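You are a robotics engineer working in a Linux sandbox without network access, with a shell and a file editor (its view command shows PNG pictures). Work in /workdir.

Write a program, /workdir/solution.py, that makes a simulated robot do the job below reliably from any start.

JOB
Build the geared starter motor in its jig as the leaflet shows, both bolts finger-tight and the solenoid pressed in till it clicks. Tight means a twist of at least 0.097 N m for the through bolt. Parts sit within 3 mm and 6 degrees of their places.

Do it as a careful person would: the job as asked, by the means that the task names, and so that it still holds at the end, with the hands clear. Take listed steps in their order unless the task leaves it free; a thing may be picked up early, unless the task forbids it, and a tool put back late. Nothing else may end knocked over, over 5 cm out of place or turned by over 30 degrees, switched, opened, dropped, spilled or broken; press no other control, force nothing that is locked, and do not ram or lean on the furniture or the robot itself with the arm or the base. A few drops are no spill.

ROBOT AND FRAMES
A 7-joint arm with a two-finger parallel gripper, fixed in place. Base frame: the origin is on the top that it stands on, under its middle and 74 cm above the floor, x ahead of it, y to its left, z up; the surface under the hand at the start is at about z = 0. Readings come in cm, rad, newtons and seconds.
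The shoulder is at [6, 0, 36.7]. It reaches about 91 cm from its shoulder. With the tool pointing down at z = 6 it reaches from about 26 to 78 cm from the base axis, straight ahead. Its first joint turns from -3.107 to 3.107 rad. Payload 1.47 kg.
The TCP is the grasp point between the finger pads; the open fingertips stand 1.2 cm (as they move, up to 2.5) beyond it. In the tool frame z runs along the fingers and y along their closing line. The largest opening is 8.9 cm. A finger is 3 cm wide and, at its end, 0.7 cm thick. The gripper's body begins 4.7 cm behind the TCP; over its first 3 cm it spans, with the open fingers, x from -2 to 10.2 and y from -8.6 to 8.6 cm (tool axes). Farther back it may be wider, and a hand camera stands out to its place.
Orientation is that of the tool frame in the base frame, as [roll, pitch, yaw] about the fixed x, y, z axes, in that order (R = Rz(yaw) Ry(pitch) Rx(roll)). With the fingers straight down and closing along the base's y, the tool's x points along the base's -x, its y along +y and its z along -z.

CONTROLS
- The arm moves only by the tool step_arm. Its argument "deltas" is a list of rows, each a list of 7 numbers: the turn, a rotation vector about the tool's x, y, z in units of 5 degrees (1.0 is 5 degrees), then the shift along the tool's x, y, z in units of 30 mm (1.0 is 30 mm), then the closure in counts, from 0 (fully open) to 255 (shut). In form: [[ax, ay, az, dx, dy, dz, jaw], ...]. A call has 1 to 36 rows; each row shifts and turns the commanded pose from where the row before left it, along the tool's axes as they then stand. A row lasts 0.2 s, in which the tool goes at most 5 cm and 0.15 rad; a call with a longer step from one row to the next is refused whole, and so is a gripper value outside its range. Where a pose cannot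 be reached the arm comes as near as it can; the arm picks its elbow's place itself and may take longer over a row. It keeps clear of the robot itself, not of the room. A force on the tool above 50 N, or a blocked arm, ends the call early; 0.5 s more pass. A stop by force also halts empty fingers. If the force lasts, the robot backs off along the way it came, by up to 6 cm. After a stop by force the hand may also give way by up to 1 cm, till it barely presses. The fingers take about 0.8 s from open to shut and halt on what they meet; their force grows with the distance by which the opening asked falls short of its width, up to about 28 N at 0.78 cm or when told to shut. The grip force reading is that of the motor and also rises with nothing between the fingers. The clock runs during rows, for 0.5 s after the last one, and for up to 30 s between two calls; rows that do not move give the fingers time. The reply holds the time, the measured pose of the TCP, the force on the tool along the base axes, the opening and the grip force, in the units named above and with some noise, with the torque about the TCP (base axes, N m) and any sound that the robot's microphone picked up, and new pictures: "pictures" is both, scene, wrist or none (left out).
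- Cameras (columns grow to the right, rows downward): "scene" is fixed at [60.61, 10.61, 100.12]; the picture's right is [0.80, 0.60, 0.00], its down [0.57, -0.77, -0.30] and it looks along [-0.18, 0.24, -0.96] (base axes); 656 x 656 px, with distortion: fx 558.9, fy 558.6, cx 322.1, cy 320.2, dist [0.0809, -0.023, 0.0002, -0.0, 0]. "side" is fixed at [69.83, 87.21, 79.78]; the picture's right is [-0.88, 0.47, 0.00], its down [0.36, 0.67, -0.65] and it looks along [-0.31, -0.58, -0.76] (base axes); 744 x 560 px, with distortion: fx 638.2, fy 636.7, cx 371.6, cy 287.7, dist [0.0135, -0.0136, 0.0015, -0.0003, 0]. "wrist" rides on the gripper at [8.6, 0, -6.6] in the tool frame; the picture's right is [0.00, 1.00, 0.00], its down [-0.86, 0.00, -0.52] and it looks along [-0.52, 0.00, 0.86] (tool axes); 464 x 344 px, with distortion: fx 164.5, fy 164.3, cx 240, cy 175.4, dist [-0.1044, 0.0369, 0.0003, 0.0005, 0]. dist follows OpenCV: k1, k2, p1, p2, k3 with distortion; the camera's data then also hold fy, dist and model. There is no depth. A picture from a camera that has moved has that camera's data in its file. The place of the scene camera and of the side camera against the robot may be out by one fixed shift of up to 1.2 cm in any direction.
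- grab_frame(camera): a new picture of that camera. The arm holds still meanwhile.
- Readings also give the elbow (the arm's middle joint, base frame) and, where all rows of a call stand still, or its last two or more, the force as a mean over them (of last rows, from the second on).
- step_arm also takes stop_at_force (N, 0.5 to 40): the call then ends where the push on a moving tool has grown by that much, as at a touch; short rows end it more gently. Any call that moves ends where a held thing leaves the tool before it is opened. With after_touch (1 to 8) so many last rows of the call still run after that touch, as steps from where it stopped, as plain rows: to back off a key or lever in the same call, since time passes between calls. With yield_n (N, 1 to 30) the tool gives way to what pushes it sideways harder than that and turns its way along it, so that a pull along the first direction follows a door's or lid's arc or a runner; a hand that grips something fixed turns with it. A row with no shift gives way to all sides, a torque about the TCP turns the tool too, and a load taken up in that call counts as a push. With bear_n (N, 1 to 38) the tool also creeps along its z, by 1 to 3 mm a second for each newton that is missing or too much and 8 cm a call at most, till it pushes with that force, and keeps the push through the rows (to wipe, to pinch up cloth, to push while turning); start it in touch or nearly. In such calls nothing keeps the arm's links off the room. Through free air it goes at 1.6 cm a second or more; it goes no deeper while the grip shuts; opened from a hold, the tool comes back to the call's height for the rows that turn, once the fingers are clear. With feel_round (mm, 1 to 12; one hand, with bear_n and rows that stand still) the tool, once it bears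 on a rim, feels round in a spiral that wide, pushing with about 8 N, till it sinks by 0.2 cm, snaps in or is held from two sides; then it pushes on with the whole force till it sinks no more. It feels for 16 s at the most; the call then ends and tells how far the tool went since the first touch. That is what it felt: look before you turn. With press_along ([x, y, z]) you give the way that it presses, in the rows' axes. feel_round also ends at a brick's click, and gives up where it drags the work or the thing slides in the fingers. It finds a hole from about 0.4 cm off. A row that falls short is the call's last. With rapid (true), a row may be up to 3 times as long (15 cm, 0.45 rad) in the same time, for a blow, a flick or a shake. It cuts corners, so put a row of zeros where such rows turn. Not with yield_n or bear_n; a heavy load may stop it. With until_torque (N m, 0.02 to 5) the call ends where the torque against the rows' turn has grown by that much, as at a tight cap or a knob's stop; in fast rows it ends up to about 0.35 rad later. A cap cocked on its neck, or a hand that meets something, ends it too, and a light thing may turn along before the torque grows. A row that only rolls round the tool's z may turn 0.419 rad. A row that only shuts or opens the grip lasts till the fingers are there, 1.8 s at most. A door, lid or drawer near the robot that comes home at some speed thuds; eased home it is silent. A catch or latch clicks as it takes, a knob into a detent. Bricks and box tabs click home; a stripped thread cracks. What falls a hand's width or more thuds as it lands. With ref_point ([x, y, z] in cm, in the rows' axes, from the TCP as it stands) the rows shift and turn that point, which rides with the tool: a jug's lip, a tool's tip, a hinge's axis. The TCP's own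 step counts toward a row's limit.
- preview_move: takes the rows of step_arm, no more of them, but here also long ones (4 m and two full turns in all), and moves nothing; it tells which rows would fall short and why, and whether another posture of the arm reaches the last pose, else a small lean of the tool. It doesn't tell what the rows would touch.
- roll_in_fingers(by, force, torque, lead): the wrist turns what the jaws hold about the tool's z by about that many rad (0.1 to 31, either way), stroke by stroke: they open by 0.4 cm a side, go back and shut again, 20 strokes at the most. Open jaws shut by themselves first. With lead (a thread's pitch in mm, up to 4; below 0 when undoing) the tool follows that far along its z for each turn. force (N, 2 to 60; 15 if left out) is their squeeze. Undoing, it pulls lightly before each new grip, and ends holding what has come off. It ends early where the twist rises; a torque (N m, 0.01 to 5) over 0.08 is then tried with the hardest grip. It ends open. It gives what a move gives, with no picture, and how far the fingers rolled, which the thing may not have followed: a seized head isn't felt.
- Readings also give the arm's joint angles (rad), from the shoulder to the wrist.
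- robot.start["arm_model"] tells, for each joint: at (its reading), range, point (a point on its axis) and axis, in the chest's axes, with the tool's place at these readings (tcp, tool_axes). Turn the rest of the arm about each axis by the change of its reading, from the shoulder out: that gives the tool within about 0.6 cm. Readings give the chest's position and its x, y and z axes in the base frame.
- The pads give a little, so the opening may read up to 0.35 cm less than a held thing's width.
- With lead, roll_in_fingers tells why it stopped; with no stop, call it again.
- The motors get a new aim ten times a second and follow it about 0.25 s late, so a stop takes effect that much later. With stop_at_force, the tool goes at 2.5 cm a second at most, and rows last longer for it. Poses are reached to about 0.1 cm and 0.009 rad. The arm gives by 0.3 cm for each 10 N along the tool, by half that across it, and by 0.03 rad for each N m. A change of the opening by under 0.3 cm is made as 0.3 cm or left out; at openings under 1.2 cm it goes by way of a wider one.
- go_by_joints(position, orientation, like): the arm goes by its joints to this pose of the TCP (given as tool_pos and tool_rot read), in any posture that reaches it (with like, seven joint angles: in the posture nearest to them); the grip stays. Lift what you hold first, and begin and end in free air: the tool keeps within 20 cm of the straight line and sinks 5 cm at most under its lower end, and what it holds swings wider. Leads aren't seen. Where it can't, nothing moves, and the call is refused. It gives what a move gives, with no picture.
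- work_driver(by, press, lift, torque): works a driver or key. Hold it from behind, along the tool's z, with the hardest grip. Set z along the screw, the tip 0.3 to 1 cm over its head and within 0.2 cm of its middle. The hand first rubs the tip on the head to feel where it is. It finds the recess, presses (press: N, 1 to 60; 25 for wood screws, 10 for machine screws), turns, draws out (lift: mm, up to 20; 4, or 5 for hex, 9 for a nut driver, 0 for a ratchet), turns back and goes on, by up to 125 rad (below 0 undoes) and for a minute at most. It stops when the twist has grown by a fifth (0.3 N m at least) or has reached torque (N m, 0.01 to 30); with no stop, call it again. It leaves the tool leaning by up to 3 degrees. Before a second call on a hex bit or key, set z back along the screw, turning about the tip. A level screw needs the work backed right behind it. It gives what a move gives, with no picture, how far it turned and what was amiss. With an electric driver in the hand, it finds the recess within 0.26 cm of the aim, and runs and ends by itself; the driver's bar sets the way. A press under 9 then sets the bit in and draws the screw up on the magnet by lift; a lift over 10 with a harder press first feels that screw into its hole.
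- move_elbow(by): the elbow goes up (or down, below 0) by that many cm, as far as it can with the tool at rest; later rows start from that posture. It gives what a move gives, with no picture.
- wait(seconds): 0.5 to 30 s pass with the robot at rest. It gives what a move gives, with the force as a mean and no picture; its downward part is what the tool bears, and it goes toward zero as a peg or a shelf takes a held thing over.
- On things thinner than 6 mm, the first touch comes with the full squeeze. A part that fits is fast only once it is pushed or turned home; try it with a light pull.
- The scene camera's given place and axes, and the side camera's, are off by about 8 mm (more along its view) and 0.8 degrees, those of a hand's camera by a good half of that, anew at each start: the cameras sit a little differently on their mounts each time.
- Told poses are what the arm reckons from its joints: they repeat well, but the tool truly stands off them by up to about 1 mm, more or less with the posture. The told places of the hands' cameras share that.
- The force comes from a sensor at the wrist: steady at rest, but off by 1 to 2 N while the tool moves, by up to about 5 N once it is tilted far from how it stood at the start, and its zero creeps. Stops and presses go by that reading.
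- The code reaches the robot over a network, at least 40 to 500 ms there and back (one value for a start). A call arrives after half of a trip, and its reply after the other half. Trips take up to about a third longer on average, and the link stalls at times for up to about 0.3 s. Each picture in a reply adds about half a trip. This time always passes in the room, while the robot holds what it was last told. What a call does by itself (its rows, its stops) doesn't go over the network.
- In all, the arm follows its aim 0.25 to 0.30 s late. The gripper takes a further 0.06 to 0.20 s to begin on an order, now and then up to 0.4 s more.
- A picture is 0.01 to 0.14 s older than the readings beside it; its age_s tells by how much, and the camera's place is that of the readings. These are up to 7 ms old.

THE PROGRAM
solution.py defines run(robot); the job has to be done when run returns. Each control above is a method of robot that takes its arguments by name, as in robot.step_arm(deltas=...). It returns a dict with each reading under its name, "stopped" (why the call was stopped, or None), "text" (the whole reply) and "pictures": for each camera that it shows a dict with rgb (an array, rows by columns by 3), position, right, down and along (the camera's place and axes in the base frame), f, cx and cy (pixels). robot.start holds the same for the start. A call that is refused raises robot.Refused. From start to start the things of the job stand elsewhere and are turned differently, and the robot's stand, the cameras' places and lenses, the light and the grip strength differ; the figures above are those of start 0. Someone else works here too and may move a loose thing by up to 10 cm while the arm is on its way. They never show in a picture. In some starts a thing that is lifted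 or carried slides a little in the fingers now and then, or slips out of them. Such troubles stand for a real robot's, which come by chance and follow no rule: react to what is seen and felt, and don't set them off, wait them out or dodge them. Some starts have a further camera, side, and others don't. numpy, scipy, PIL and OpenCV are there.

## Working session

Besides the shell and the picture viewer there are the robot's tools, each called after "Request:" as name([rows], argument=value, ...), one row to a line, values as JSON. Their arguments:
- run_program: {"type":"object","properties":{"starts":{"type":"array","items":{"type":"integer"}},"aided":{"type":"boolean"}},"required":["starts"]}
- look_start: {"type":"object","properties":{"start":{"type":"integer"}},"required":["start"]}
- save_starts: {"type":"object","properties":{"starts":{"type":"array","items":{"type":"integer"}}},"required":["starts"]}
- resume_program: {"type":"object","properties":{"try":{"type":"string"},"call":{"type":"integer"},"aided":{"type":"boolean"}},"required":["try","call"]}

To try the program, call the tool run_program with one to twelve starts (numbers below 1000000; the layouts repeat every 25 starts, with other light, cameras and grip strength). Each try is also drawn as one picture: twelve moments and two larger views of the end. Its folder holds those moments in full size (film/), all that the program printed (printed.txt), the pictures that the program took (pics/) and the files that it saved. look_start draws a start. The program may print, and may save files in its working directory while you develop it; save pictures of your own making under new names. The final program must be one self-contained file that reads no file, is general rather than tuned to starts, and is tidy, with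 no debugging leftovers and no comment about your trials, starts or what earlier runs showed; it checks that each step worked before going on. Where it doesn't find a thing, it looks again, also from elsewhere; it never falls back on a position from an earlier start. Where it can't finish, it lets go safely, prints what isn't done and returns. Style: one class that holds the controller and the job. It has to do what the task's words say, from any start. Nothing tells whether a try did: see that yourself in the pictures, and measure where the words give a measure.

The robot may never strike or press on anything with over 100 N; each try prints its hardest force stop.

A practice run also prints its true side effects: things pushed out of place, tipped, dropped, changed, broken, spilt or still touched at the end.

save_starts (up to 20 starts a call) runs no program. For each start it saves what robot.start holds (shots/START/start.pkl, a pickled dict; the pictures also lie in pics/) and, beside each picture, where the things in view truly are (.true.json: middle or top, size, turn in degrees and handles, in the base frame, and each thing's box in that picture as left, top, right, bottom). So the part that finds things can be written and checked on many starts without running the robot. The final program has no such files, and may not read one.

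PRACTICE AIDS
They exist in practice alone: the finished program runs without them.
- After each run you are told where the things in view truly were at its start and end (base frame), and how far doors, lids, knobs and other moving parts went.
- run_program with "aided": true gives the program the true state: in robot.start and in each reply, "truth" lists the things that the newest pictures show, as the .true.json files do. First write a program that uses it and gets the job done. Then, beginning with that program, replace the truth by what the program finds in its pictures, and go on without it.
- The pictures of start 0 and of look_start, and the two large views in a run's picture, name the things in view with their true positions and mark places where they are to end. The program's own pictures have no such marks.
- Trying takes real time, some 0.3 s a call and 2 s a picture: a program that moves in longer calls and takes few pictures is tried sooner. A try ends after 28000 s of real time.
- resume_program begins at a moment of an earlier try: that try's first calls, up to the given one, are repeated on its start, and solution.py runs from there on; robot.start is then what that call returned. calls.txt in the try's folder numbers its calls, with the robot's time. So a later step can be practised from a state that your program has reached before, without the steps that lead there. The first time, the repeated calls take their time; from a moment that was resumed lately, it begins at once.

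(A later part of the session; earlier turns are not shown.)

```bash
cd /workdir && sed -n 420,900p solution.py
```

```text
        move = shift((column - steps) * cell, (row - steps) * cell)
        fits.append(Fit(move @ poses[which[row, column]], float(best[row, column])))
        cv2.circle(best, (int(column), int(row)), int(min(size, 4) / cell), -1, -1)
    return fits


def colour_locate(views, shape, poses, radius, others):
    """Shifts poses with a common middle in space to where they fit all views best by colour.
    Returns the fits, the best first."""
    middle, line = middle_of(Thing(shape, poses[0])), np.linspace(-radius, radius, 21)
    moves = np.stack(np.meshgrid(line, line, line), -1).reshape(-1, 3)
    lowest = np.array([apply(pose, shape.points)[:, 2].min() for pose in poses])
    total = np.minimum(lowest[:, None] + moves[:, 2] + 0.4, 0).astype(np.float32) / 10
    for view in views:
        scores, cell = colour_scores(view, shape, poses, 1.6 * radius, others)
        sight = middle - view.pose[:3, 3]
        level = (sight + moves) * sight[2] / (sight + moves)[:, 2:] - sight
        steps = scores.shape[1] // 2
        column, row = np.clip(np.round(level[:, :2] / cell).astype(int), -steps, steps).T + steps
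        total += scores[:, row, column] / len(views)
    fits = [Fit(shift(*moves[row.argmax()]) @ pose, float(row.max())) for pose, row in zip(poses, total)]
    return sorted(fits, key=lambda fit: -fit.score)


def angle_step(shape):
    """The turn that makes about as much of a difference to any model."""
    return min(2.5 / height_of(shape), 0.4)


def stances(shape, middle, tilts, spins=(0.0,)):
    """Poses of a model round its middle, tilted by the given angles towards all sides."""
    poses = []
    for tilt in tilts:
        count = max(round(2 * np.pi * np.sin(tilt) / angle_step(shape)), 1)
        poses += [shift(*middle) @ turn(z=2 * np.pi * i / count) @ turn(y=tilt) @ turn(z=spin)
                  @ shift(z=-height_of(shape) / 2) for i in range(count) for spin in spins]
    return poses


def traces(view, shape, centres, known, supports, earlier=None):
    """Points round the centres where the view has the colours of a part, the likeliest first.
    It leaves out what is known, given as sets of points, and what is as in an earlier picture."""
    mask = np.ones(view.image.shape[:2], np.float32)
    if earlier is not None:
        now, then = (cv2.GaussianBlur(image, (0, 0), 1) + 30 for image in (view.image, earlier))
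        mask *= np.abs(np.log(now / then)).max(-1) > 0.1
    for points in known:
        cv2.fillConvexPoly(mask, cv2.convexHull(np.int32(project(view, points) + 0.5)), 0)
    view, eye = view._replace(maps=[mask * colour for colour in view.maps]), view.pose[:3, 3]
    fits = [fit for centre in centres for fit in
            colour_search(view, shape, stances(shape, centre + UP, (0, 1.5, np.pi)), 11.5, count=2)]
    points = []
    for fit in sorted(fits, key=lambda fit: -fit.score):
        sight = middle_of(Thing(shape, fit.pose)) - eye
        depth = min(cast(supports, eye, unit(sight[None]))[0][0] - 1, np.linalg.norm(sight))
        point = eye + depth * unit(sight)
        if fit.score > 0.15 and all(np.linalg.norm(point - other) > 4 for other in points):
            points.append(point)
    return points


def share_in_view(view, thing, others):
    """How much of a thing lies in the picture with nothing else before it."""
    points, eye = apply(thing.pose, thing.model.points[::3]), view.pose[:3, 3]
    cover = cast([*others, *view.hand], eye, unit(points - eye), 0.3)[0]
    return np.mean(in_picture(view, project(view, points)) & (cover > np.linalg.norm(points - eye, axis=1)))


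def visible_edges(view, thing, others):
    """The model's edge points that the view shows, their normals in the picture, and
    whether the picture should get darker (1), lighter (-1) or just change (0) along them."""
    shape, pose = thing
    eye = view.pose[:3, 3]
    local_eye = apply(inverse(pose), eye)
    points, tangents = [shape.points], [shape.tangents]
    for p in shape.prisms:
        x, y, r = p.circles[0]
        away = np.hypot(local_eye[0] - x, local_eye[1] - y)
        if len(p.circles) == 1 and away > r + 1:
            angles = (np.arctan2(local_eye[1] - y, local_eye[0] - x)
                      + np.array([-1, 1]) * np.arccos(r / away))
            for height in np.arange(p.low + 0.4, p.high - 0.25, 0.4):
                points.append(r * heading(angles) + (x, y, height))
                tangents.append([UP, UP])
    points, tangents = apply(pose, np.vstack(points)), np.vstack(tangents) @ pose[:3, :3].T
    distance, rays = np.linalg.norm(points - eye, axis=1), unit(points - eye)
    keep = in_picture(view, project(view, points))
    keep &= cast([thing], eye, rays, -0.04)[0] > distance - 0.4
    keep &= cast([*others, *view.hand], eye, rays, 0.15)[0] > distance
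    keep &= points[:, 2] > 0.17
    points, tangents, rays = points[keep], tangents[keep], rays[keep]
    sideways = unit(np.cross(rays, tangents)) * 0.1
    before, after = (cast([thing, *others], eye, unit(points + s * sideways - eye))[1]
                     for s in (-1, 1))
    pixels = project(view, points)
    normals = unit(project(view, points + 0.01 * tangents) - pixels)[:, ::-1] * (1, -1)
    normals *= np.sign(((project(view, points + sideways) - pixels) * normals).sum(1))[:, None]
    contrast = np.log(BRIGHTNESS[before] / BRIGHTNESS[after])
    polarity = np.where(np.abs(contrast) > 0.5, np.sign(contrast), 0)
    for p in shape.prisms:
        for x, y, r, chamfer in p.holes:
            if chamfer > 0.05:
                outward = points - apply(pose, (x, y, p.high - chamfer))
                on_hole = np.linalg.norm(outward, axis=1) < r + 0.001
                polarity[on_hole] = -np.sign((outward * sideways).sum(1))[on_hole]
    keep = (before != after) | (polarity != 0)
    return points[keep], normals[keep], polarity[keep]


def edge_strength(difference, polarity):
    size = np.sqrt((difference ** 2).mean(-1))
    return size * (difference.sum(-1) * polarity >= 0)


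def edge_scan(view, thing, others, moves):
    """The pose, out of the given moves of the thing, whose outline lies best on edges."""
    points, normals, polarity = visible_edges(view, thing, others)
    if len(points) < 6:
        return thing.pose
    pixels = project(view, np.array([apply(move, points) for move in moves]))
    strength = edge_strength(sample(view.image, pixels - normals)
                             - sample(view.image, pixels + normals), polarity)
    return moves[(strength / (strength + 25)).sum(1).argmax()] @ thing.pose


def match_edges(view, thing, others, span):
    """Looks for each visible model edge within span pixels along its normal."""
    points, normals, polarity = visible_edges(view, thing, others)
    if not len(points):
        return Match(points, normals, normals, polarity, 0)
    offsets = np.arange(-span - 0.75, span + 0.76, 0.25)
    pixels = project(view, points)
    profile = sample(view.image, pixels[:, None] + offsets[:, None] * normals[:, None],
                     cv2.INTER_CUBIC)
    strength = edge_strength(profile[:, :-6] - profile[:, 6:], polarity[:, None])
    left, middle, right = strength[:, :-2], strength[:, 1:-1], strength[:, 2:]
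    offsets = offsets[4:-4]
    peaks = middle * ((middle >= left) & (middle >= right))
    at = np.arange(len(points)), (peaks * np.exp(-(offsets / span) ** 2)).argmax(1)
    bend = np.minimum(left[at] - 2 * middle[at] + right[at], -1e-6)
    offset = offsets[at[1]] + 0.125 * np.clip((left[at] - right[at]) / bend, -1, 1)
    ok = peaks[at] > 8
    found = pixels + offset[:, None] * normals
    return Match(points[ok], found[ok], normals[ok], polarity[ok], len(points))


def misfit(view, match, move, bloom):
    """Pixels from the moved model edges to the found ones; bright areas bloom a little."""
    error = project(view, apply(move, match.points)) - match.found
    return (error * match.normals).sum(1) + bloom * match.polarity


def robust_solve(residuals, x, sigmas, scale):
    """Gauss-Newton steps with Cauchy weights and a prior round zero; sigma 0 fixes a value."""
    x, free = x.copy(), np.flatnonzero(sigmas)
    prior = 1 / sigmas[free] ** 2
    base = residuals(x)
    jacobian = np.stack([(residuals(x + 1e-4 * np.eye(len(x))[i]) - base) / 1e-4 for i in free], 1)
    step = np.zeros(len(free))
    for _ in range(5):
        weights = 1 / (scale ** 2 + (base + jacobian @ step) ** 2) / 4
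        step = -np.linalg.solve((jacobian.T * weights) @ jacobian + np.diag(prior),
                                (jacobian.T * weights) @ base + prior * x[free])
    x[free] += step
    return x


def fit_pose(views, thing, others, sigmas, spans=(3, 2, 1.5, 1.5), frame=None):
    """Fits a pose to the edges in the views. Sigmas tell how far it may be off, along and
    about the axes of the frame. The score is the share of its visible edges that are there."""
    if frame is None:
        frame = shift(*middle_of(thing))

    def move(x):
        return frame @ shift(*x[:3]) @ turn(*x[3:6]) @ inverse(frame)

    x, score = np.zeros(7), 0.0
    for span in spans:
        moved, back = Thing(thing.model, move(x) @ thing.pose), inverse(move(x))
        matches = [match_edges(view, moved, others, span) for view in views]
        if sum(len(match.points) for match in matches) < 8:
            return Fit(thing.pose, 0.0)

        def residuals(y):
            return np.concatenate([misfit(view, match, move(y) @ back, y[6])
                                   for view, match in zip(views, matches)])

        x = robust_solve(residuals, x, np.r_[sigmas, 0.1], span / 4)
        score = np.sum(np.abs(residuals(x)) < 0.9) / sum(match.expected for match in matches)
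    return Fit(move(x) @ thing.pose, float(score))


def scan_level(view, thing, others, radius):
    """Edge scan over level shifts."""
    pixel = np.linalg.norm(thing.pose[:3, 3] - view.pose[:3, 3]) / view.focal[0]
    line = np.linspace(-radius, radius, 2 * min(int(radius / pixel) + 1, 12) + 1)
    return edge_scan(view, thing, others, [shift(x, y) for x in line for y in line])


def scan_yaw(view, thing, others, period):
    """The turn of a thing about its own axis that puts most of its edges on edges."""
    def strength(pose):
        points, normals, polarity = visible_edges(view, Thing(thing.model, pose), others)
        if not len(points):
            return 0.0
        pixels = project(view, points)[None]
        value = edge_strength(sample(view.image, pixels - normals)
                              - sample(view.image, pixels + normals), polarity)
        return np.mean(value / (value + 25))

    return max((thing.pose @ turn(z=a) for a in np.arange(0, period, 0.09)), key=strength)


def scan_shank(views, pose, others):
    """Tilts a bolt about its head, so that its shank lies where the views have its colour."""
    line = np.arange(-0.24, 0.25, 0.012)
    poses = [turn_about(apply(pose, 12.1 * UP), (a, b, 0)) @ pose for a in line for b in line]
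    points, scores = np.array([apply(pose, np.outer(np.arange(0.4, 9, 0.7), UP)) for pose in poses]), 0
    for view in views:
        sight = points - view.pose[:3, 3]
        cover = cast([*others, *view.hand], view.pose[:3, 3], unit(sight).reshape(-1, 3))[0]
        seen = cover.reshape(points.shape[:2]) > np.linalg.norm(sight, axis=-1)
        across = unit(np.cross(sight, UP))
        left, middle, right = (sample(view.maps[GOLD], project(view, points + side * across))
                               for side in (-0.55, 0, 0.55))
        scores = scores + np.where(seen, middle - (left + right) / 3, 0.25).mean(1)
    return poses[scores.argmax()]


def find_any_way_up(views, shape, period, point, guesses, others):
    """The pose of a part near a point, however it lies, from views from several sides;
    None if it is not there. The guesses are tried by their edges alone."""
    def refined(fit):
        for step in angle_step(shape) * np.array([0.5, 0.3, 0.15]):
            middle, angles = middle_of(Thing(shape, fit.pose)), (0, -step, step)
            poses = [turn_about(middle, fit.pose[:3, :3] @ vector) @ fit.pose
                     for vector in itertools.product(angles, angles, angles if period else [0])]
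            fit = colour_locate(views, shape, poses, 0.8, others)[0]
        return fit

    def likeliest(tilts, count):
        poses = stances(shape, centre, tilts, np.arange(0, max(period, 0.1), 0.53))
        fits = []
        for fit in colour_locate(views, shape, poses, 2.0, others):
            if all(fit.pose[:3, 2] @ other.pose[:3, 2] < 0.85 for other in fits):
                fits.append(fit)
        return fits[:count]

    def possible(pose):
        gaps = [np.linalg.norm(middle_of(Thing(shape, pose)) - middle_of(other))
                for other in others if other.model is shape]
        points = apply(pose, shape.points)
        rests = min(points[:, 2].min(), clearance(points, others)) < 0.6
        return rests and points[:, 2].min() > -0.4 and min(gaps, default=np.inf) > 1.4

    rough = max((colour_locate(views, shape, stances(shape, point + up * UP, (0, 1.0, 1.6, np.pi)),
                               3.0, others)[0] for up in (-3, 0, 3, 6) if point[2] + up > -1),
                key=lambda fit: fit.score)
    centre = middle_of(Thing(shape, rough.pose))
    tilts = np.linspace(0, np.pi, 2 * round(np.pi / 2 / angle_step(shape)) + 1)
    leads = [(refined(lead), True) for lead in likeliest(tilts, 5)]
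    if shape is PLANET:
        # It is too small to show its tilt well, so flat and on edge are tried as they are.
        leads += [(lead, False) for tilt in (0, np.pi / 2) for lead in likeliest([tilt], 8)]
    for pose in guesses:
        drawn = fit_pose(views, Thing(shape, pose), others, [1, 1, 1, 0.4, 0.4, 0.3], (16, 12, 10, 8, 6, 5))
        leads.append((Fit(drawn.pose, 0.36), True))
    for pose, view in itertools.product(guesses, views):
        pose = scan_level(view, Thing(shape, pose), others, 2.2)
        pose = scan_yaw(view, Thing(shape, pose), others, period) if period else pose
        leads.append((Fit(pose, 0.36), True))
        if shape is BOLT:
            head = fit_pose(views, Thing(BOLT_HEAD, pose), others, [0.5, 0.5, 0.5, 0, 0, 0.2], (6, 4, 3, 2))
            leads.append((Fit(scan_shank(views, head.pose, others), 0.6), True))
    best = Fit(None, 0.0)
    for lead, may_tilt in leads:
        sigmas = [0.4, 0.4, 0.4, 0.2 * may_tilt, 0.2 * may_tilt, 0.2]
        fit = fit_pose(views, Thing(shape, lead.pose), others, sigmas, (4, 3, 3, 2, 1.5, 1.5))
        score = fit.score ** 2 * lead.score * (1.0 if may_tilt else 1.5)
        if fit.score > 0.45 and fit.score * lead.score > 0.2 and possible(fit.pose) and score > best.score:
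            best = Fit(fit.pose, score)
    return best.pose


def calibrate(views, jig, others):
    """The error of the hand camera's mount and the jig's pose, from views of the jig.

    Each view comes with the jig's pose as it appears in that view alone."""
    def mount(x):
        return shift(*x[:3]) @ turn(*x[3:6])

    def place(x):
        return shift(*x[6:8]) @ jig @ turn(z=x[8])

    def corrected(view, x):
        return view._replace(pose=view.pose @ mount(x))

    x = np.zeros(10)
    sigmas = np.array([0.6, 0.6, 0.6, 0.012, 0.012, 0.012, 3, 3, 0.1, 0.2])
    matches = [(match_edges(view, Thing(JIG, seen), others, 2), seen) for view, seen in views]
    for span in (8, 3, 2, 1.5, 1.5):
        def residuals(y):
            return np.concatenate([misfit(corrected(view, y), match, place(y) @ inverse(seen), y[9])
                                   for (view, _), (match, seen) in zip(views, matches)])

        x = robust_solve(residuals, x, sigmas, span / 4)
        error = np.median(np.abs(residuals(x)))
        matches = [(match_edges(corrected(view, x), Thing(JIG, place(x)), others, min(span, 3)),
                    place(x)) for view, _ in views]
    return mount(x), place(x), error


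# -------------------------------------------------------------------------------- arm

SHOULDER = np.array([6.0, 0.0, 36.7])
CAMERA = np.array([8.6, 0.0, -6.6])
UPPER_ARM, FOREARM, ARM_RADIUS = 29.8, 35.1, 6.0
WIDEST = 8.88
ROLL_LIMIT = 2.7
INNERMOST = 15.0  # for places nearer to its first joint the arm would swing far round
GIVE = 0.015  # cm for each newton across the tool


def azimuth(point):
    return np.arctan2(point[1] - SHOULDER[1], point[0] - SHOULDER[0])


def radius_of(point):
    return np.linalg.norm(point[:2] - SHOULDER[:2])


def jaw_for(opening):
    return int(np.clip(round((WIDEST - opening) / 0.03497), 0, 255))


def pointing_down(point, yaw, lean=0.0):
    """A tool pose with its x along yaw, leaning about the fingers' closing line."""
    return shift(*point) @ turn(z=yaw) @ turn(x=np.pi) @ turn(y=lean)


def polar(tool):
    """Azimuth, radius and height of the tool round the first joint, its yaw and its lean."""
    point = tool[:3, 3]
    local = turn(z=-azimuth(point)) @ tool
    lean = swing(-UP, local[:3, 2])
    return np.r_[azimuth(point), radius_of(point), point[2], yaw_of(turn(*-lean) @ local), lean]


def from_polar(values):
    return (shift(*SHOULDER[:2]) @ turn(z=values[0]) @ shift(values[1], 0, values[2])
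            @ turn(*values[4:]) @ pointing_down((0, 0, 0), values[3]))


def wrist_of(tool):
    inward = unit(apply(inverse(tool), SHOULDER) * (1, 1, 0))
    return apply(tool, 7.6 * inward - 24.7 * UP)


def forearm_of(tool):
    """Points along the forearm from the wrist on, with the elbow up."""
    inward = apply(turn(*swing(-UP, tool[:3, 2])), -heading(azimuth(tool[:3, 3])))
    wrist = apply(tool, -24.7 * UP) + 7.6 * inward
    back, span = unit(SHOULDER - wrist), np.linalg.norm(SHOULDER - wrist)
    angle = np.arccos(min((span ** 2 + FOREARM ** 2 - UPPER_ARM ** 2) / (2 * span * FOREARM), 1))
    return wrist + np.outer(np.arange(0, 25, 6), apply(turn(*angle * unit(np.cross(back, UP))), back))


def roll_of(tool):
    """How far the last joint is turned from its middle, with the elbow up."""
    x, y, _ = apply(inverse(tool), SHOULDER)
    return max(abs(np.arctan2(y, -x)), abs(polar(tool)[3]))


def reachable(tool):
    return 14.0 < np.linalg.norm(wrist_of(tool) - SHOULDER) < 64.3 and roll_of(tool) < ROLL_LIMIT


def roll_cost(tool):
    roll = roll_of(tool)
    return 0.1 * roll + max(roll - 1.9, 0)


def raised(pose, by):
    return shift(z=by) @ pose


def ways_out(tool):
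    """The directions in which the fingers slide off a part: nearly straight up, or lengthwise."""
    return [unit(UP - tool[2, 1] * tool[:3, 1]), -tool[:3, 2]]


def room_over_bench(hand, tool):
    """The hand's gap to the bench; the fingertips may come far nearer than the rest."""
    heights = apply(tool, hand.points)[:, 2]
    return min(10 * heights.min() - 0.5, heights[hand.points[:, 2] < -2.5].min() - 0.5)


def room_for(hand, tool, things, limit):
    """The least gap round the hand and the forearm in a pose of the tool, up to a limit."""
    room = room_over_bench(hand, tool)
    if room < 0:
        return room
    forearm, furniture = forearm_of(tool), [thing for thing in things if thing.model is not STAND]
    return min(room, room_round([Thing(hand, tool)], things, limit), forearm[0, 2] - ARM_RADIUS,
               clearance(forearm, furniture, limit + ARM_RADIUS) - ARM_RADIUS)


# -------------------------------------------------------------------------------- job

# folds: the turns by which a part is the same in its place (0: round)
# width, flats: its width between the fingers, and the directions in which they may close
# tips, offset: the fingertips' height over its foot, and its place along the fingers' width
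# seat, lead: the height of its foot in the jig, and from how far over that it is guided
Part = namedtuple('Part', 'name model folds width flats tips offset seat lead fallen')
# For a part that has fallen over:
# waist, ends: a grip across it (height, width) and one along it (height, width, depth)
# tilt, rights: the tilt at which it lies, and the tilt from which it comes to stand by itself
# slides: from how far over its seat it slides in by itself
Fallen = namedtuple('Fallen', 'waist ends tilt rights slides')
SQUARE, HEXAGON, ROUND = (np.arange(n) * 2 * np.pi / n for n in (4, 6, 24))
PARTS = {part.name: part for part in (
    Part('drive shaft', SHAFT, 3, 4.3, None, 5.25, 0.0, 1.0, 5.0,
         Fallen((5.6, 4.3), (5.6, 0.75, -1.7), 1.31, 0.0, 2.0)),
    *[Part(f'planet gear {n}', PLANET, 0, 1.6, None, 0.2, offset, 7.0, 1.0,
           Fallen((0.5, 1.6), (0.5, 1.0, 0.45), np.pi / 2, 0.7, 0.0))
      for n, offset in ((1, 0.0), (2, 0.7), (3, 0.7))],
    Part('ring gear', RING, 0, 5.35, None, 0.7, 0.0, DECK, 2.0,
         Fallen((1.2, 5.35), (1.2, 2.4, -1.2), np.pi / 2, 0.8, 0.0)),
    Part('gear shield', SHIELD, 0, 2.2, None, 0.58, 0.0, 8.1, 0.3,
         Fallen((0.28, 5.35), None, np.pi, 1.4, 0.0)),
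    Part('armature', ARMATURE, 0, 2.2, None, 7.0, 0.0, 7.0, 2.5,
         Fallen((5.0, 4.0), (5.45, 6.1, -0.58), np.pi / 2, 0.0, 0.0)),
    Part('field casing', CASING, 0, 6.2, None, 5.8, 0.0, DECK, 10.8,
         Fallen((4.5, 6.2), (4.1, 8.2, -1.8), np.pi / 2, 0.3, 0.0)),
    Part('brush plate', BRUSH_PLATE, 4, 4.8, SQUARE, 0.48, 0.0, 14.2, 2.6,
         Fallen((0.15, 6.15), None, np.pi, 1.37, 0.0)),
    Part('end cover', COVER, 2, 2.2, None, 2.25, 0.0, 14.5, 2.3,
         Fallen((0.9, 6.2), None, np.pi, 1.3, 0.0)),
    *[Part(f'through bolt {n}', BOLT, 0, 1.2, HEXAGON, 11.75, 0.0, 5.6, 11.0,
           Fallen((9.7, 0.6), (12.03, 1.15, -0.38), 1.53, 0.0, 6.0)) for n in (1, 2)],
    Part('solenoid', SOLENOID, 2, 4.0, None, 4.0, -0.4, 4.8, 1.2,
         Fallen((3.8, 4.0), (3.95, 4.9, -1.05), np.pi / 2, 0.06, 0.0)))}
MOTOR = [part for part in PARTS.values() if part.model is not SOLENOID]
BOLTS = [part for part in MOTOR if part.model is BOLT]
ON_BENCH = [PARTS[name] for name in ('end cover', 'brush plate', 'gear shield', 'field casing',
                                     'ring gear', 'drive shaft', 'planet gear 3')]
TALLEST = PARTS['field casing']  # the hand goes down nowhere without knowing where it stands
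LEEWAY = model(disc(13.1, 0, height_of(TALLEST.model), DARK))  # where someone may have moved it
IN_RACKS = [(ARMATURE, (16.96, 5.32, 2.7)), (SOLENOID, (16.96, -10.28, 4.1)),
            (BOLT, (26.46, 2.22, 0.0)), (BOLT, (26.46, -4.18, 0.0))]
BENCH = (-41, -27.5), (46, 18)
PLATE_TOP = 0.8
TRAVEL_HEIGHT = 9.8  # over any part that stands on the bench
CARRY_HEIGHT = 4.0  # over all of them but the tallest
BOLT_STOPS = (1.4, 1.2, 1.0, 0.8, 0.6)  # heights over its thread
THREAD_LENGTH = 0.6
PITCH_MM = 1.0
ADVANCE = PITCH_MM / 10 / (2 * np.pi)
TIGHT_TORQUE = 0.16
LEAST_TORQUE = 0.12
PROBES = [*(0.09 * heading(SQUARE + 0.4)), *(0.2 * heading(HEXAGON)), *(0.37 * heading(ROUND[1::3]))]

# score: how sure it is; over 1 once the hand's camera has seen the part there
Sighting = namedtuple('Sighting', 'model pose score')
# tool: the tool's pose in the part's frame; pivot: the height on the part that is pinched
# way: the direction from which the hand comes
Grip = namedtuple('Grip', 'tool width opening pivot usual cost way', defaults=[UP])
# short: how far over that pose the part is let go
Goal = namedtuple('Goal', 'pose short')


def period_of(part):
    """The turn after which a part looks the same; 0 if it is round."""
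    count = part.folds or (0 if part.flats is None else len(part.flats))
    return 2 * np.pi / count if count else 0.0


def lie_of(part, pose):
    """How far a part is tilted from standing; the gears stand either way up."""
    tilt = tilt_of(pose)
    return min(tilt, np.pi - tilt) if part.model is PLANET or part.model is RING else tilt
```

```bash
cd /workdir && sed -n 900,1450p solution.py
```

```text
    return min(tilt, np.pi - tilt) if part.model is PLANET or part.model is RING else tilt


def through_cover(part, seat, pose):
    """Whether a part is a bolt that is well into its hole in the end cover."""
    x, y, z = apply(inverse(pose) @ seat, part.lead * UP)
    return part.model is BOLT and np.hypot(x, y) < 1.1 and 2.0 < z < 12.0 and tilt_of(pose) < 0.4


def in_seat(part, seat, pose):
    """Whether a part is in its seat. A bolt may stand beside its thread: turning draws it in."""
    error = inverse(seat) @ pose
    if part.model is BOLT:
        aside, high = apart(seat, pose), error[2, 3]
        return through_cover(part, seat, pose) and high < 0.7 and aside < (1.15 if high > 0.1 else 0.7)
    off = np.linalg.norm(middle_of(Thing(part.model, pose)) - middle_of(Thing(part.model, seat)))
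    spin = wrap(yaw_of(error), period_of(part)) if part.folds else 0.0
    return off < 0.3 and lie_of(part, error) < 0.08 and abs(spin) < 0.08


def usual_grips(part):
    """The grips from over a part that stands. Leaning fingers take it with their lower corner."""
    yaws = SQUARE[1::2] if part.model is SOLENOID else ROUND if part.flats is None else part.flats
    ways = [(lean, part.offset, 0.0) for lean in np.radians([0, 6, -6])]
    ways += [(side * np.radians(degrees), -side * min(1.35, 0.9 + degrees / 80), 0.0)
             for degrees in (12, 18, 24, 30, 35, 40, 45, 50, 56) for side in (1, -1)]
    ways += [(0.0, along, 1.5) for along in (1.25, -1.25) if part.model is PLANET]
    for (lean, along, extra), yaw in itertools.product(ways, yaws):
        height = part.tips + abs(np.sin(lean)) * (1.5 + np.sign(lean) * along)
        tool = pointing_down(height * UP, yaw, lean) @ shift(-along, 0, -fingertip(part.width))
        yield Grip(tool, part.width, part.width + 1.6, part.tips + 0.4, True, 3 * abs(lean) + extra)


def other_grips(part, pose):
    """The grips across a part's waist and on its ends, from all sides that face up.
    The cheapest share the lean evenly between taking the part and holding it upright."""
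    up, (waist, ends, *_) = pose[2, :3], part.fallen
    level = np.arctan2(up[1], up[0])
    pads = [(0, 1.2), (0, 0.75), (0.7, 0.8), (0, 0.4), (1.1, 0.45), (1.3, 0.25)]
    if part.model is PLANET and lie_of(part, pose) < 0.1:
        # Close by a wall it can only be nipped with the upper corner of fingers that lean away.
        pads += [(-0.8, 0.1), (-1.2, 0.1), (-0.8, -0.05), (-1.2, -0.12)]
    ways = [(turn(z=yaw), *waist, pads) for yaw in (SQUARE[::2] if part.model is COVER else level + ROUND)]
    if ends:
        ways += [(turn(z=level) @ turn(x=angle), *ends[:2], [(0, ends[2]), (0.9, ends[2])])
                 for angle in SQUARE[1::2]]
    for (frame, height, width, places), lean in itertools.product(ways, np.arange(64) * np.pi / 32):
        centred = shift(z=height) @ frame @ pointing_down((0, 0, 0), 0, lean)
        x, y, z = up @ centred[:3, :3]
        if z > -0.48 or abs(y) > 0.45:
            continue
        cost = np.arccos(min(-z, 1)) ** 2 + lie_of(part, centred @ turn(x=np.pi)) ** 2 + 2 * abs(y)
        for (rank, (along, depth)), spare in itertools.product(enumerate(places), (1.6, 0.8)):
            tool = centred @ shift(along * np.copysign(1, x), 0, depth - fingertip(width))
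            yield Grip(tool, width, min(width + spare, WIDEST), height, False, cost + rank / 5 + 3 - spare)


def squared(part, grip, in_hand):
    """A part's pose in the tool frame once the closing fingers have centred and aligned it."""
    pinch, axis = apply(in_hand, grip.pivot * UP), in_hand[:3, 2]
    aligned = unit(axis * ((0, 1, 0) if abs(axis[1]) > 0.7 else (1, 0, 1)))
    in_hand = shift(y=-pinch[1]) @ turn_about(pinch, swing(axis, aligned)) @ in_hand
    if grip.usual and part.flats is not None:
        return in_hand @ turn(z=wrap(yaw_of(inverse(in_hand)), period_of(part)))
    return in_hand


class Trouble(Exception):
    """A step did not work."""


class StarterBuilder:
    """Moves the arm, keeps track of the things on the bench and does the job."""

    def __init__(self, robot):
        self.robot = robot
        self.jaw = 0
        self.mount = np.eye(4)
        self.jig = None
        self.fixed = [Thing(STAND, np.eye(4))]
        self.loose = []
        self.built = {}
        self.hints = []
        self.tried_grasps = []
        self.first_pictures = {}
        self.held = self.hold = self.in_hand = self.taken_from = None
        self.knocked = self.tight = self.clicked = False
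        self.note(robot.start)

    # ---- moving

    def note(self, reply, aim=None):
        """Takes in a reply. Rows count from the pose last asked for, which the arm only meets
        to within its joints' steps, so that pose is kept up from the rows and the readings."""
        self.reply = reply
        self.tool = shift(*reply['tool_pos'])
        self.tool[:3, :3] = Rotation.from_euler('xyz', reply['tool_rot']).as_matrix()
        self.opening = reply['grip_width']
        self.clicked |= any(sound in str(reply.get('heard')) for sound in ('snap', 'click'))
        if aim is None or np.linalg.norm(self.tool[:3, 3] - aim[:3, 3]) > 0.25:
            self.aim, self.free_moves = self.tool, 0
        elif aim is not self.aim:
            self.free_moves += 1
            self.aim = between(aim, self.tool, max(1 / self.free_moves, 0.25))
        return reply

    def still(self, count=1, **options):
        reply = self.robot.step_arm(deltas=[[0, 0, 0, 0, 0, 0, self.jaw]] * count, **options)
        return self.note(reply, None if 'bear_n' in options else self.aim)

    def follow(self, path, speed=18.0, **options):
        """Goes through the poses in straight lines. Returns whether it got to the end."""
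        poses = [self.aim]
        for pose in path:
            last = poses[-1]
            count = int(max(np.linalg.norm(pose[:3, 3] - last[:3, 3]) / (0.2 * speed),
                            np.linalg.norm(spin_of(inverse(last) @ pose)) / 0.14)) + 1
            poses += [between(last, pose, (i + 1) / count) for i in range(count)]
        while len(poses) > 1:
            leg, poses = [self.aim] + poses[1:37], poses[36:]
            steps = [inverse(a) @ b for a, b in zip(leg, leg[1:])]
            rows = [[*(np.degrees(spin_of(step)) / 5).tolist(), *(step[:3, 3] / 3).tolist(), self.jaw]
                    for step in steps]
            reply = self.robot.step_arm(deltas=rows, **options)
            self.note(reply, None if reply['stopped'] else leg[-1])
            if reply['stopped'] or 'out of reach' in reply['text']:
                return False
        return True

    def route(self, goal):
        """Poses that lead over everything known to stand on the bench, up to over the goal.
        An upright part is kept low on the way, so that it has not far to fall."""
        start, end = polar(self.tool), polar(goal)
        change = end - start
        length = np.hypot(change[0] * max(start[1], end[1]), change[1])
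        spin = abs(change[0] + change[3]) + np.linalg.norm(change[4:])
        if length < 0.6 and spin < 0.08:
            return []
        movers, things = self.movers(), self.things('held') + self.hints
        path = [from_polar(values) for values in
                np.linspace(start, end, int(max(length / 3, spin / 0.13)) + 2)]
        floor, least = TRAVEL_HEIGHT, np.linspace(start[2], end[2], len(path))
        if self.held and self.hold.usual:
            floor, least[1:-1] = max(CARRY_HEIGHT, TRAVEL_HEIGHT * np.linalg.norm(start[4:])), 0
            things += [Thing(LEEWAY, shift(*seen.pose[:2, 3]))
                       for seen in self.loose if seen.model is TALLEST.model]
        heights = np.array([self.free_height(pose, movers, things, floor) for pose in path])
        heights = np.max([heights, np.r_[heights[1:], 0], np.r_[0, heights[:-1]], least], 0)
        heights = np.minimum(np.maximum.accumulate(heights), np.maximum.accumulate(heights[::-1])[::-1])
        return [raised(pose, height - pose[2, 3]) for pose, height in zip(path, heights)]

    def travel(self, goal, tries=2):
        """Goes to a pose. Where the arm gets in its own way, it reaches out and lifts its elbow."""
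        path = self.route(goal) + [goal]
        for leg in np.array_split(path, len(path) // (10 * tries) + 1):
            if self.follow(leg, 8.0 if self.held else 18.0):
                self.keep_elbow_up()
                continue
            if not self.reply['stopped']:
                angle, _, height, *turns = polar(self.tool)
                self.follow(self.route(from_polar([angle, 44, height + 2, *turns])))
                self.keep_elbow_up(0.0)
                if tries > 1:
                    return self.travel(goal, tries - 1)
            raise Trouble('the arm was stopped on its way')

    def rise(self, by):
        goal = raised(self.aim, by)
        if not any(self.follow([raised(self.aim, 0.5), goal], 5.0) for _ in range(3)):
            raise Trouble('the hand does not come up')

    def keep_elbow_up(self, slack=0.4):
        along = unit(wrist_of(self.tool) - SHOULDER)
        aside, elbow = unit(np.cross(UP, along)), self.reply['elbow'] - SHOULDER
        if abs(np.arctan2(elbow @ aside, elbow @ np.cross(along, aside))) > slack:
            with suppress(self.robot.Refused):
                self.note(self.robot.move_elbow(by=30), self.aim.copy())

    @staticmethod
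    def free_height(tool, movers, things, floor):
        def carried():
            return [Thing(shape, tool @ pose) for shape, pose in movers]

        tool = raised(tool, floor - points_of(carried())[:, 2].min())
        while tool[2, 3] < 40 and room_round(carried(), things, 1.6) < 1.5:
            tool = raised(tool, 1.0)
        return tool[2, 3]

    def movers(self):
        """The hand and what it holds, in the tool frame."""
        hand = [Thing(hand_model(self.opening), np.eye(4))]
        return hand + [Thing(self.held.model, self.in_hand)] if self.held else hand

    def grip(self, opening):
        self.jaw = jaw_for(opening)
        self.still(2)

    def unwind(self):
        """Takes up the plain posture, high over the jig."""
        angle = float(azimuth(self.jig[:3, 3]))
        pose = from_polar([angle, 39, 34, 0, 0, 0, 0])
        self.travel(pose)
        with suppress(self.robot.Refused):
            self.note(self.robot.go_by_joints(
                position=pose[:3, 3].tolist(), like=[angle, 0, 0, 2.2, 0, 1, 0],
                orientation=Rotation.from_matrix(pose[:3, :3]).as_euler('xyz').tolist()))

    # ---- seeing

    def things(self, *but):
        """Everything known on the bench and in the hand, but for those named or given."""
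        things = {name: Thing(PARTS[name].model, self.jig @ pose) for name, pose in self.built.items()}
        if self.jig is not None:
            things['jig'] = Thing(JIG, self.jig)
        if self.held:
            things['held'] = Thing(self.held.model, self.tool @ self.in_hand)
        names = [item for item in but if isinstance(item, str)]
        return (self.fixed + [thing for name, thing in things.items() if name not in names]
                + [Thing(*seen[:2]) for seen in self.loose if all(seen is not item for item in but)])

    def forget(self, sighting):
        self.loose = [seen for seen in self.loose if seen is not sighting]

    def hint_at(self, shape, *poses):
        """Notes where a part of that kind, whose place is not known, may be."""
        self.hints = [hint for hint in self.hints if hint.model is not shape]
        self.hints += [Thing(shape, pose) for pose in poses]

    def look(self):
        picture = self.still(pictures='wrist')['pictures']['wrist']
        fingers = Thing(Model(hand_prisms(self.opening), None, None), self.tool)
        return make_view(picture, self.mount, [fingers])

    def look_at(self, point, yaw, distance=10.0):
        """A view of a point from as near as the open hand safely gets; None if it gets nowhere."""
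        hand, things, outward = hand_model(WIDEST), self.things() + self.hints, azimuth(point)
        for further in range(0, 25, 3):
            for lean in (0.0, 0.25, -0.25, 0.5, 0.75):
                pose = (turn_about(point, lean * heading(outward - np.pi / 2))
                        @ pointing_down(point + (distance + further) * UP, outward + yaw))
                if (pose[2, 3] > TRAVEL_HEIGHT + 1 and reachable(pose) and reachable(raised(pose, 6))
                        and room_for(hand, pose, things, 3.0) > 2.5):
                    self.jaw = 0
                    with suppress(Trouble):
                        self.travel(pose)
                        return self.look()
                    return None
        return None

    def overview(self, camera='scene'):
        return make_view(self.robot.grab_frame(camera=camera)['pictures'][camera])

    @staticmethod
    def spot_jig(view, poses, radius):
        best = Fit(None, 0.68)
        end_for_end = turn_about(JIG.prisms[1].centre, np.pi * UP)
        for rough in colour_search(view, JIG, poses, radius, count=2):
            for pose in (rough.pose, rough.pose @ end_for_end):
                pose = scan_level(view, Thing(JIG, pose), [], 1.0)
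                fit = fit_pose([view], Thing(JIG, pose), [], [2, 2, 2, 0, 0, 0.2], (6, 4, 3, 2, 1.5, 1.5))
                if rough.score > 0.4 and fit.score > best.score:
                    best = fit
        return best.pose

    def find_jig(self):
        """Finds the jig with the scene camera, swinging the arm aside if it is in the way."""
        self.follow([raised(self.tool, max(0, 36 - self.tool[2, 3]))])
        poses = [shift(30, 0) @ turn(z=a) @ shift(0, 1.8) for a in np.arange(36) * np.pi / 18]
        for angle in (None, -0.9, 0.9, 0.0):
            if angle is not None:
                self.travel(from_polar([angle, 28, 38, 0, 0, 0, 0]))
            self.jig = self.spot_jig(self.overview(), poses, 65)
            if self.jig is not None:
                self.jig[2, 3] = 0
                return
        raise Trouble('the jig was not found')

    def calibrate_hand_camera(self):
        """Looks at the jig from all round to learn how the hand's camera sits on its mount."""
        def over_jig(yaw, height, back):
            yaw += azimuth(self.jig[:3, 3])
            return pointing_down(apply(self.jig, (0, -2, height)) - back * heading(yaw), yaw)

        self.unwind()
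        self.park()
        self.first_pictures = {camera: self.overview(camera).image
                               for camera in self.robot.start['pictures'] if camera != 'wrist'}
        view = self.aligned_overview()
        self.fixed[1:] = [Thing(RACKS, self.jig), self.find_leaflet(view)]
        self.loose = [Sighting(shape, self.jig @ shift(*place), 0.9) for shape, place in IN_RACKS]
        self.survey(view, self.bench_centres())
        views, hand = [], hand_model(self.opening)
        for yaw, height, back in ((2.1, 22, 2), (2.1, 13, 5), (0.7, 13, 0), (0, 22, 6),
                                  (-0.7, 13, 5), (-2.1, 13, 0), (-2.1, 22, 6)):
            pose = over_jig(yaw, height, back)
            while pose[2, 3] < 36 and room_round([Thing(hand, pose)], self.things(), 4.0) < 3.5:
                pose = raised(pose, 1.0)
            self.travel(pose)
            view = self.look()
            seen = self.spot_jig(view, [self.jig], 5)
            if seen is not None:
                views.append((view, seen))
        if len(views) < 4:
            raise Trouble('the hand camera does not see the jig')
        self.mount, jig, error = calibrate(views, self.jig, [])
        if error > 0.6:
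            raise Trouble('the views of the jig do not agree')
        correction = jig @ inverse(self.jig)
        self.jig = jig
        self.outward = azimuth(jig[:3, 3]) - yaw_of(jig)
        self.loose = [seen._replace(pose=correction @ seen.pose) for seen in self.loose]
        self.fixed[1:] = [Thing(shape, correction @ pose) for shape, pose in self.fixed[1:]]

    def park(self, aside=0.0):
        """Draws the arm back out of the scene camera's view of the bench."""
        self.travel(from_polar([azimuth(self.jig[:3, 3]) + aside, 24, 38, 0, 0, 0, 0]))

    def aligned_overview(self, camera='scene'):
        """A picture from a fixed camera, whose place is corrected by where it shows the jig."""
        view = self.overview(camera)
        seen = self.spot_jig(view, [self.jig], 5)
        return view if seen is None else view._replace(pose=self.jig @ inverse(seen) @ view.pose)

    def find_leaflet(self, view):
        poses = [self.jig @ shift(0, 16) @ turn(z=a) @ turn(x=LEAFLET_SLOPE)
                 for a in np.radians(np.arange(-24, 25, 4))]
        pose = colour_search(view, LEAFLET, poses, 18)[0].pose
        line = np.arange(-2, 2.1, 0.25)
        turns = [turn_about(pose[:3, 3], (0, 0, a)) for a in np.arange(-0.16, 0.16, 0.01)]
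        moves = [shift(x, y) @ spin for spin in turns for x in line for y in line]
        return Thing(LEAFLET, edge_scan(view, Thing(LEAFLET, pose), [], moves))

    def candidates(self, view, part, pose, radius, others, count):
        """Places round a pose where the view seems to show the part standing, the likeliest first."""
        period = period_of(part)
        poses = [pose @ turn(z=a) for a in np.arange(0, max(period, 0.1), 0.27)]
        found = []
        for rough in colour_search(view, part.model, poses, radius, others, count):
            if rough.score < 0.35:
                continue
            if apart(rough.pose, pose) > 3:
                rough = colour_search(view, part.model, [rough.pose], 3, others)[0]
            foot = rough.pose[:3, 3]
            floor, sight = self.floor_at(foot), foot - view.pose[:3, 3]
            near = shift(*sight * (floor - foot[2]) / sight[2]) @ rough.pose
            fit = self.fit_standing(view, part, near, 0.4, others)
            if fit.score > (0.62 if view.hand else 0.5) and fit.score * rough.score > 0.3:
                found.append(Sighting(part.model, fit.pose, fit.score * rough.score + bool(view.hand)))
        return sorted(found, key=lambda seen: -seen.score)

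    @staticmethod
    def fit_standing(view, part, pose, radius, others):
        """Fits a part that stands near a pose, and at its height, to the edges in a view."""
        near, period = scan_level(view, Thing(part.model, pose), others, radius), period_of(part)
        if period:
            near = scan_yaw(view, Thing(part.model, near), others, period)
        fit = fit_pose([view], Thing(part.model, near), others, [1, 1, 0.02, 0, 0, 0.3 * bool(period)],
                       (2.5, 1.5, 1.5))
        return Fit(raised(fit.pose, pose[2, 3] - fit.pose[2, 3]), fit.score)

    def on_bench(self, point, margin=0.0):
        local = apply(inverse(self.jig), point)[:2]
        return (local + margin > BENCH[0]).all() and (local - margin < BENCH[1]).all()

    def floor_at(self, point):
        """The height on which a part comes to rest there: the bench's or that of the jig's plate."""
        plate = JIG.prisms[1]
        local = apply(inverse(self.jig), point) * (1, 1, 0)
        return PLATE_TOP * (local @ plate.planes.T <= plate.reach).all()

    def bench_centres(self):
        """The centres of squares of 22 cm that cover the bench."""
        line = range(-66, 67, 22)
        centres = [self.jig[:3, 3] * (1, 1, 0) + (x, y, 0) for x in line for y in line]
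        return [centre for centre in centres if self.on_bench(centre, 12)]

    def missing(self, part):
        """How many parts of that kind are neither in the jig nor known to be anywhere."""
        return (sum(other.model is part.model and other.name not in self.built for other in PARTS.values())
                - sum(seen.model is part.model for seen in self.loose))

    def survey(self, view, centres):
        """Notes the parts that a view shows standing on the bench and that are not known yet."""
        for part in ON_BENCH:
            known = [seen for seen in self.loose if seen.model is part.model]
            count, others = self.missing(part) + len(known), self.things(*known)
            found = [seen for centre in centres if count for seen in
                     self.candidates(view, part, shift(*centre[:2]), 11.5, others, count + 1)]
            for seen in sorted(found, key=lambda seen: -seen.score):
                foot = seen.pose[:3, 3]
                if count and self.on_bench(foot) and clearance(foot[None] + 0.4 * UP, others) > 0.3:
                    others.append(Thing(*seen[:2]))
                    count -= 1
                    if all(apart(seen.pose, old.pose) > 1.5 for old in known):
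                        self.loose.append(seen)

    def confirm(self, view, part, old):
        """Renews a sighting from near by, or drops it if the part is not there."""
        self.forget(old)
        thing, others, period = Thing(*old[:2]), self.things(), period_of(part)
        if self.stands_free(old):
            fit = self.fit_standing(view, part, old.pose, 1.0, others)
            outlined = fit.score > (0.6 if part.model is PLANET else 0.45)
            found = (self.candidates(view, part, old.pose, 2.5, others, 1)
                     or [Sighting(part.model, fit.pose, 1.3)] * outlined)
            self.loose += found
            if not found:
                self.hint_at(*thing)
            return
        fit = fit_pose([view], thing._replace(pose=scan_level(view, thing, others, 0.2)), others,
                       [0.1, 0.1, 0.02, 0, 0, 0.1 * bool(period or tilt_of(old.pose) > 0.1)])
        if fit.score > 0.35:
            self.loose.append(Sighting(part.model, fit.pose, max(1 + fit.score, old.score)))
        elif old.score > 1 and share_in_view(view, thing, others) < 0.3:
            self.loose.append(old)
        else:
            self.hint_at(*thing)

    @staticmethod
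    def stands_free(seen):
        return (any(part.model is seen.model for part in ON_BENCH)
                and seen.pose[2, 3] < PLATE_TOP + 0.1 and tilt_of(seen.pose) < 0.01)

    def review(self, view, centre):
        """Brings what is known of the loose parts round a place up to date."""
        for old in sorted(self.loose, key=lambda seen: -height_of(seen.model)):
            if (self.stands_free(old) and 1 < apart(old.pose, centre) < 14
                    and share_in_view(view, Thing(*old[:2]), self.things(old)) > 0.7):
                self.confirm(view, next(part for part in ON_BENCH if part.model is old.model), old)
        self.survey(view, [centre[:3, 3]])

    def see_jig(self, view):
        """Takes the jig's pose as it appears from the arm's present posture."""
        fit = fit_pose([view], Thing(JIG, self.jig), self.things('jig'), [0.2, 0.2, 0.2, 0, 0, 0.01])
        if fit.score < 0.5:
            raise Trouble('the jig is not seen in its place')
        self.jig = fit.pose

    def see_built(self, view, part):
        """The pose of a part that is in the jig, in the jig's frame."""
        thing = Thing(part.model, self.jig @ self.built[part.name])
        others = self.things(part.name)
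        if part.model is BOLT:
            if sample(view.maps[OCHRE], project(view, apply(thing.pose, [[12.6 * UP]]))) < 0.5:
                return Fit(self.built[part.name], 0.0)
            thing = Thing(BOLT_HEAD, thing.pose)
            thing = thing._replace(pose=edge_scan(view, thing, others, [shift(z=z / 10) for z in range(7)]))
            thing = thing._replace(pose=scan_yaw(view, thing, others, period_of(part)))
        fit = fit_pose([view], thing, others, [0.1, 0.1, 0.2, 0.02, 0.02, 0.1 * bool(period_of(part))],
                       (4, 3, 2, 1.5, 1.5))
        return Fit(inverse(self.jig) @ fit.pose, fit.score)

    def see_carrier(self, view):
        """The turn of the drive shaft, which spins freely with the planets on it."""
        names = list(self.built)
        shaft = self.built['drive shaft']
        planets = [disc(0.82, 6.0, 7.0, BRASS, at=(inverse(shaft) @ self.built[name])[:2, 3])
                   for name in names[1:]]
        shape, others = model(*SHAFT.prisms, *planets), self.things(*names)
        spun = scan_yaw(view, Thing(shape, self.jig @ shaft @ turn(z=-0.54)), others, 1.1)
        kept, spun = (fit_pose([view], Thing(shape, pose), others, [0.02, 0.02, 0.01, 0, 0, 0.05],
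                               (2, 1.5, 1.5)) for pose in (self.jig @ shaft, spun))
        fit = spun if spun.score > max(kept.score + 0.1, 0.72) else kept
        return turn(z=yaw_of(inverse(self.jig @ shaft) @ fit.pose) * (fit.score > 0.55))

    # ---- looking for what is missing

    def traces_of(self, part, view, centres, earlier=None):
        known = [points_of([thing]) for thing in self.things('jig') if thing.model is not RACKS]
        if not view.hand:
            cube = ARM_RADIUS * np.array(list(itertools.product((-1.2, 1.2), repeat=3)))
            known += [np.vstack([cube + self.reply['elbow'], cube + end])
                      for end in (SHOULDER, wrist_of(self.tool))]
            known.append(apply(self.tool, hand_model(WIDEST).points))
        supports = [thing for thing in self.things() if thing.model is RACKS or thing.model is JIG]
        return traces(view, part.model, centres, known, supports, earlier)[:2]

    def leads(self, part):
        """Points at which a part may be: where it was last, where the fixed cameras show
        something new, and then wherever any camera shows its colours."""
        hints = [middle_of(hint) for hint in self.hints if hint.model is part.model]
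        yield from (point for point in hints if np.linalg.norm((point - self.tool[:3, 3])[:2]) < 7)
        centres = sorted(self.bench_centres(), key=lambda centre: np.linalg.norm(centre - self.tool[:3, 3]))
        for aside in (0.0, -0.9, 0.9):
            with suppress(Trouble):
                self.park(aside)
            new, old = [], []
            for camera, earlier in self.first_pictures.items():
                view = self.aligned_overview(camera)
                if camera == 'scene' and not aside:
                    self.fixed[2] = self.find_leaflet(view)
                new += self.traces_of(part, view, centres, earlier)
                old += self.traces_of(part, view, centres)
            yield from new[:1] + hints + old[:1] + new[1:] + old[1:]
        for centre in apply(self.jig, [(x, y, 0) for x in (0, -17, 17, -34, 34) for y in (-19, -5, 9)]):
            view = self.look_at(centre, 0.0, 16.0) if radius_of(centre) > INNERMOST else None
            if view is not None:
                yield from self.traces_of(part, view, [centre])

    def search(self, part):
        tried = []
        for point in self.leads(part):
            roofed = cast(self.fixed, point + 50 * UP, -UP[None])[0][0] < 44
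            fresh = all(np.linalg.norm(point - old) > 3 for old in tried)
            if fresh and self.on_bench(point, 3) and not roofed:
                tried.append(point)
                if self.inspect(part, point):
                    self.hint_at(part.model)
                    return True
        print(f'The {part.name} is not to be seen.')
        return False

    def vantage(self, point):
        """The place over which the hand's camera, turned to any side, sees a point best."""
        things, targets = self.things(), point + heading(HEXAGON)

        def hidden(place):
            eyes = place + CAMERA[0] * heading(HEXAGON) + 20 * UP
            return (radius_of(place) < INNERMOST) + np.linalg.norm(place - point) / 40 + np.mean(
                [cast(things, eye, unit(targets - eye))[0] < np.linalg.norm(targets - eye, axis=1)
                 for eye in eyes])

        return min([point, *(point + 10 * heading(ROUND[::2]))], key=hidden)

    def inspect(self, part, point):
        """Looks at a place from three sides and notes the part if it is there."""
        place = self.vantage(point) if point[2] < 4 else point
        views, seat = [], self.seat_of(part)
        for yaw in np.copysign(2.1, polar(self.tool)[3]) * np.r_[1, 0, -1]:
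            view = self.look_at(place, yaw)
            if view is not None:
                views.append(view)
            elif self.reply['stopped']:
                break
        guesses = [hint.pose for hint in (Thing(part.model, self.jig @ seat), *self.hints)
                   if hint.model is part.model and np.linalg.norm(middle_of(hint) - point) < 7]
        if len(views) < 2:
            return False
        pose = find_any_way_up(views, part.model, period_of(part), point, guesses, self.things())
        if pose is None:
            return False
        pose = self.settled(part, pose)
        if in_seat(part, self.jig @ seat, pose):
            run_in = np.clip(part.seat - pose[2, 3], 0, THREAD_LENGTH * (part.model is BOLT))
            self.built[part.name] = raised(seat, -run_in)
        else:
            self.loose.append(Sighting(part.model, pose, 3.0))
        return True

    def settled(self, part, pose):
        """The pose made upright and put on the bench, where it is nearly so."""
```

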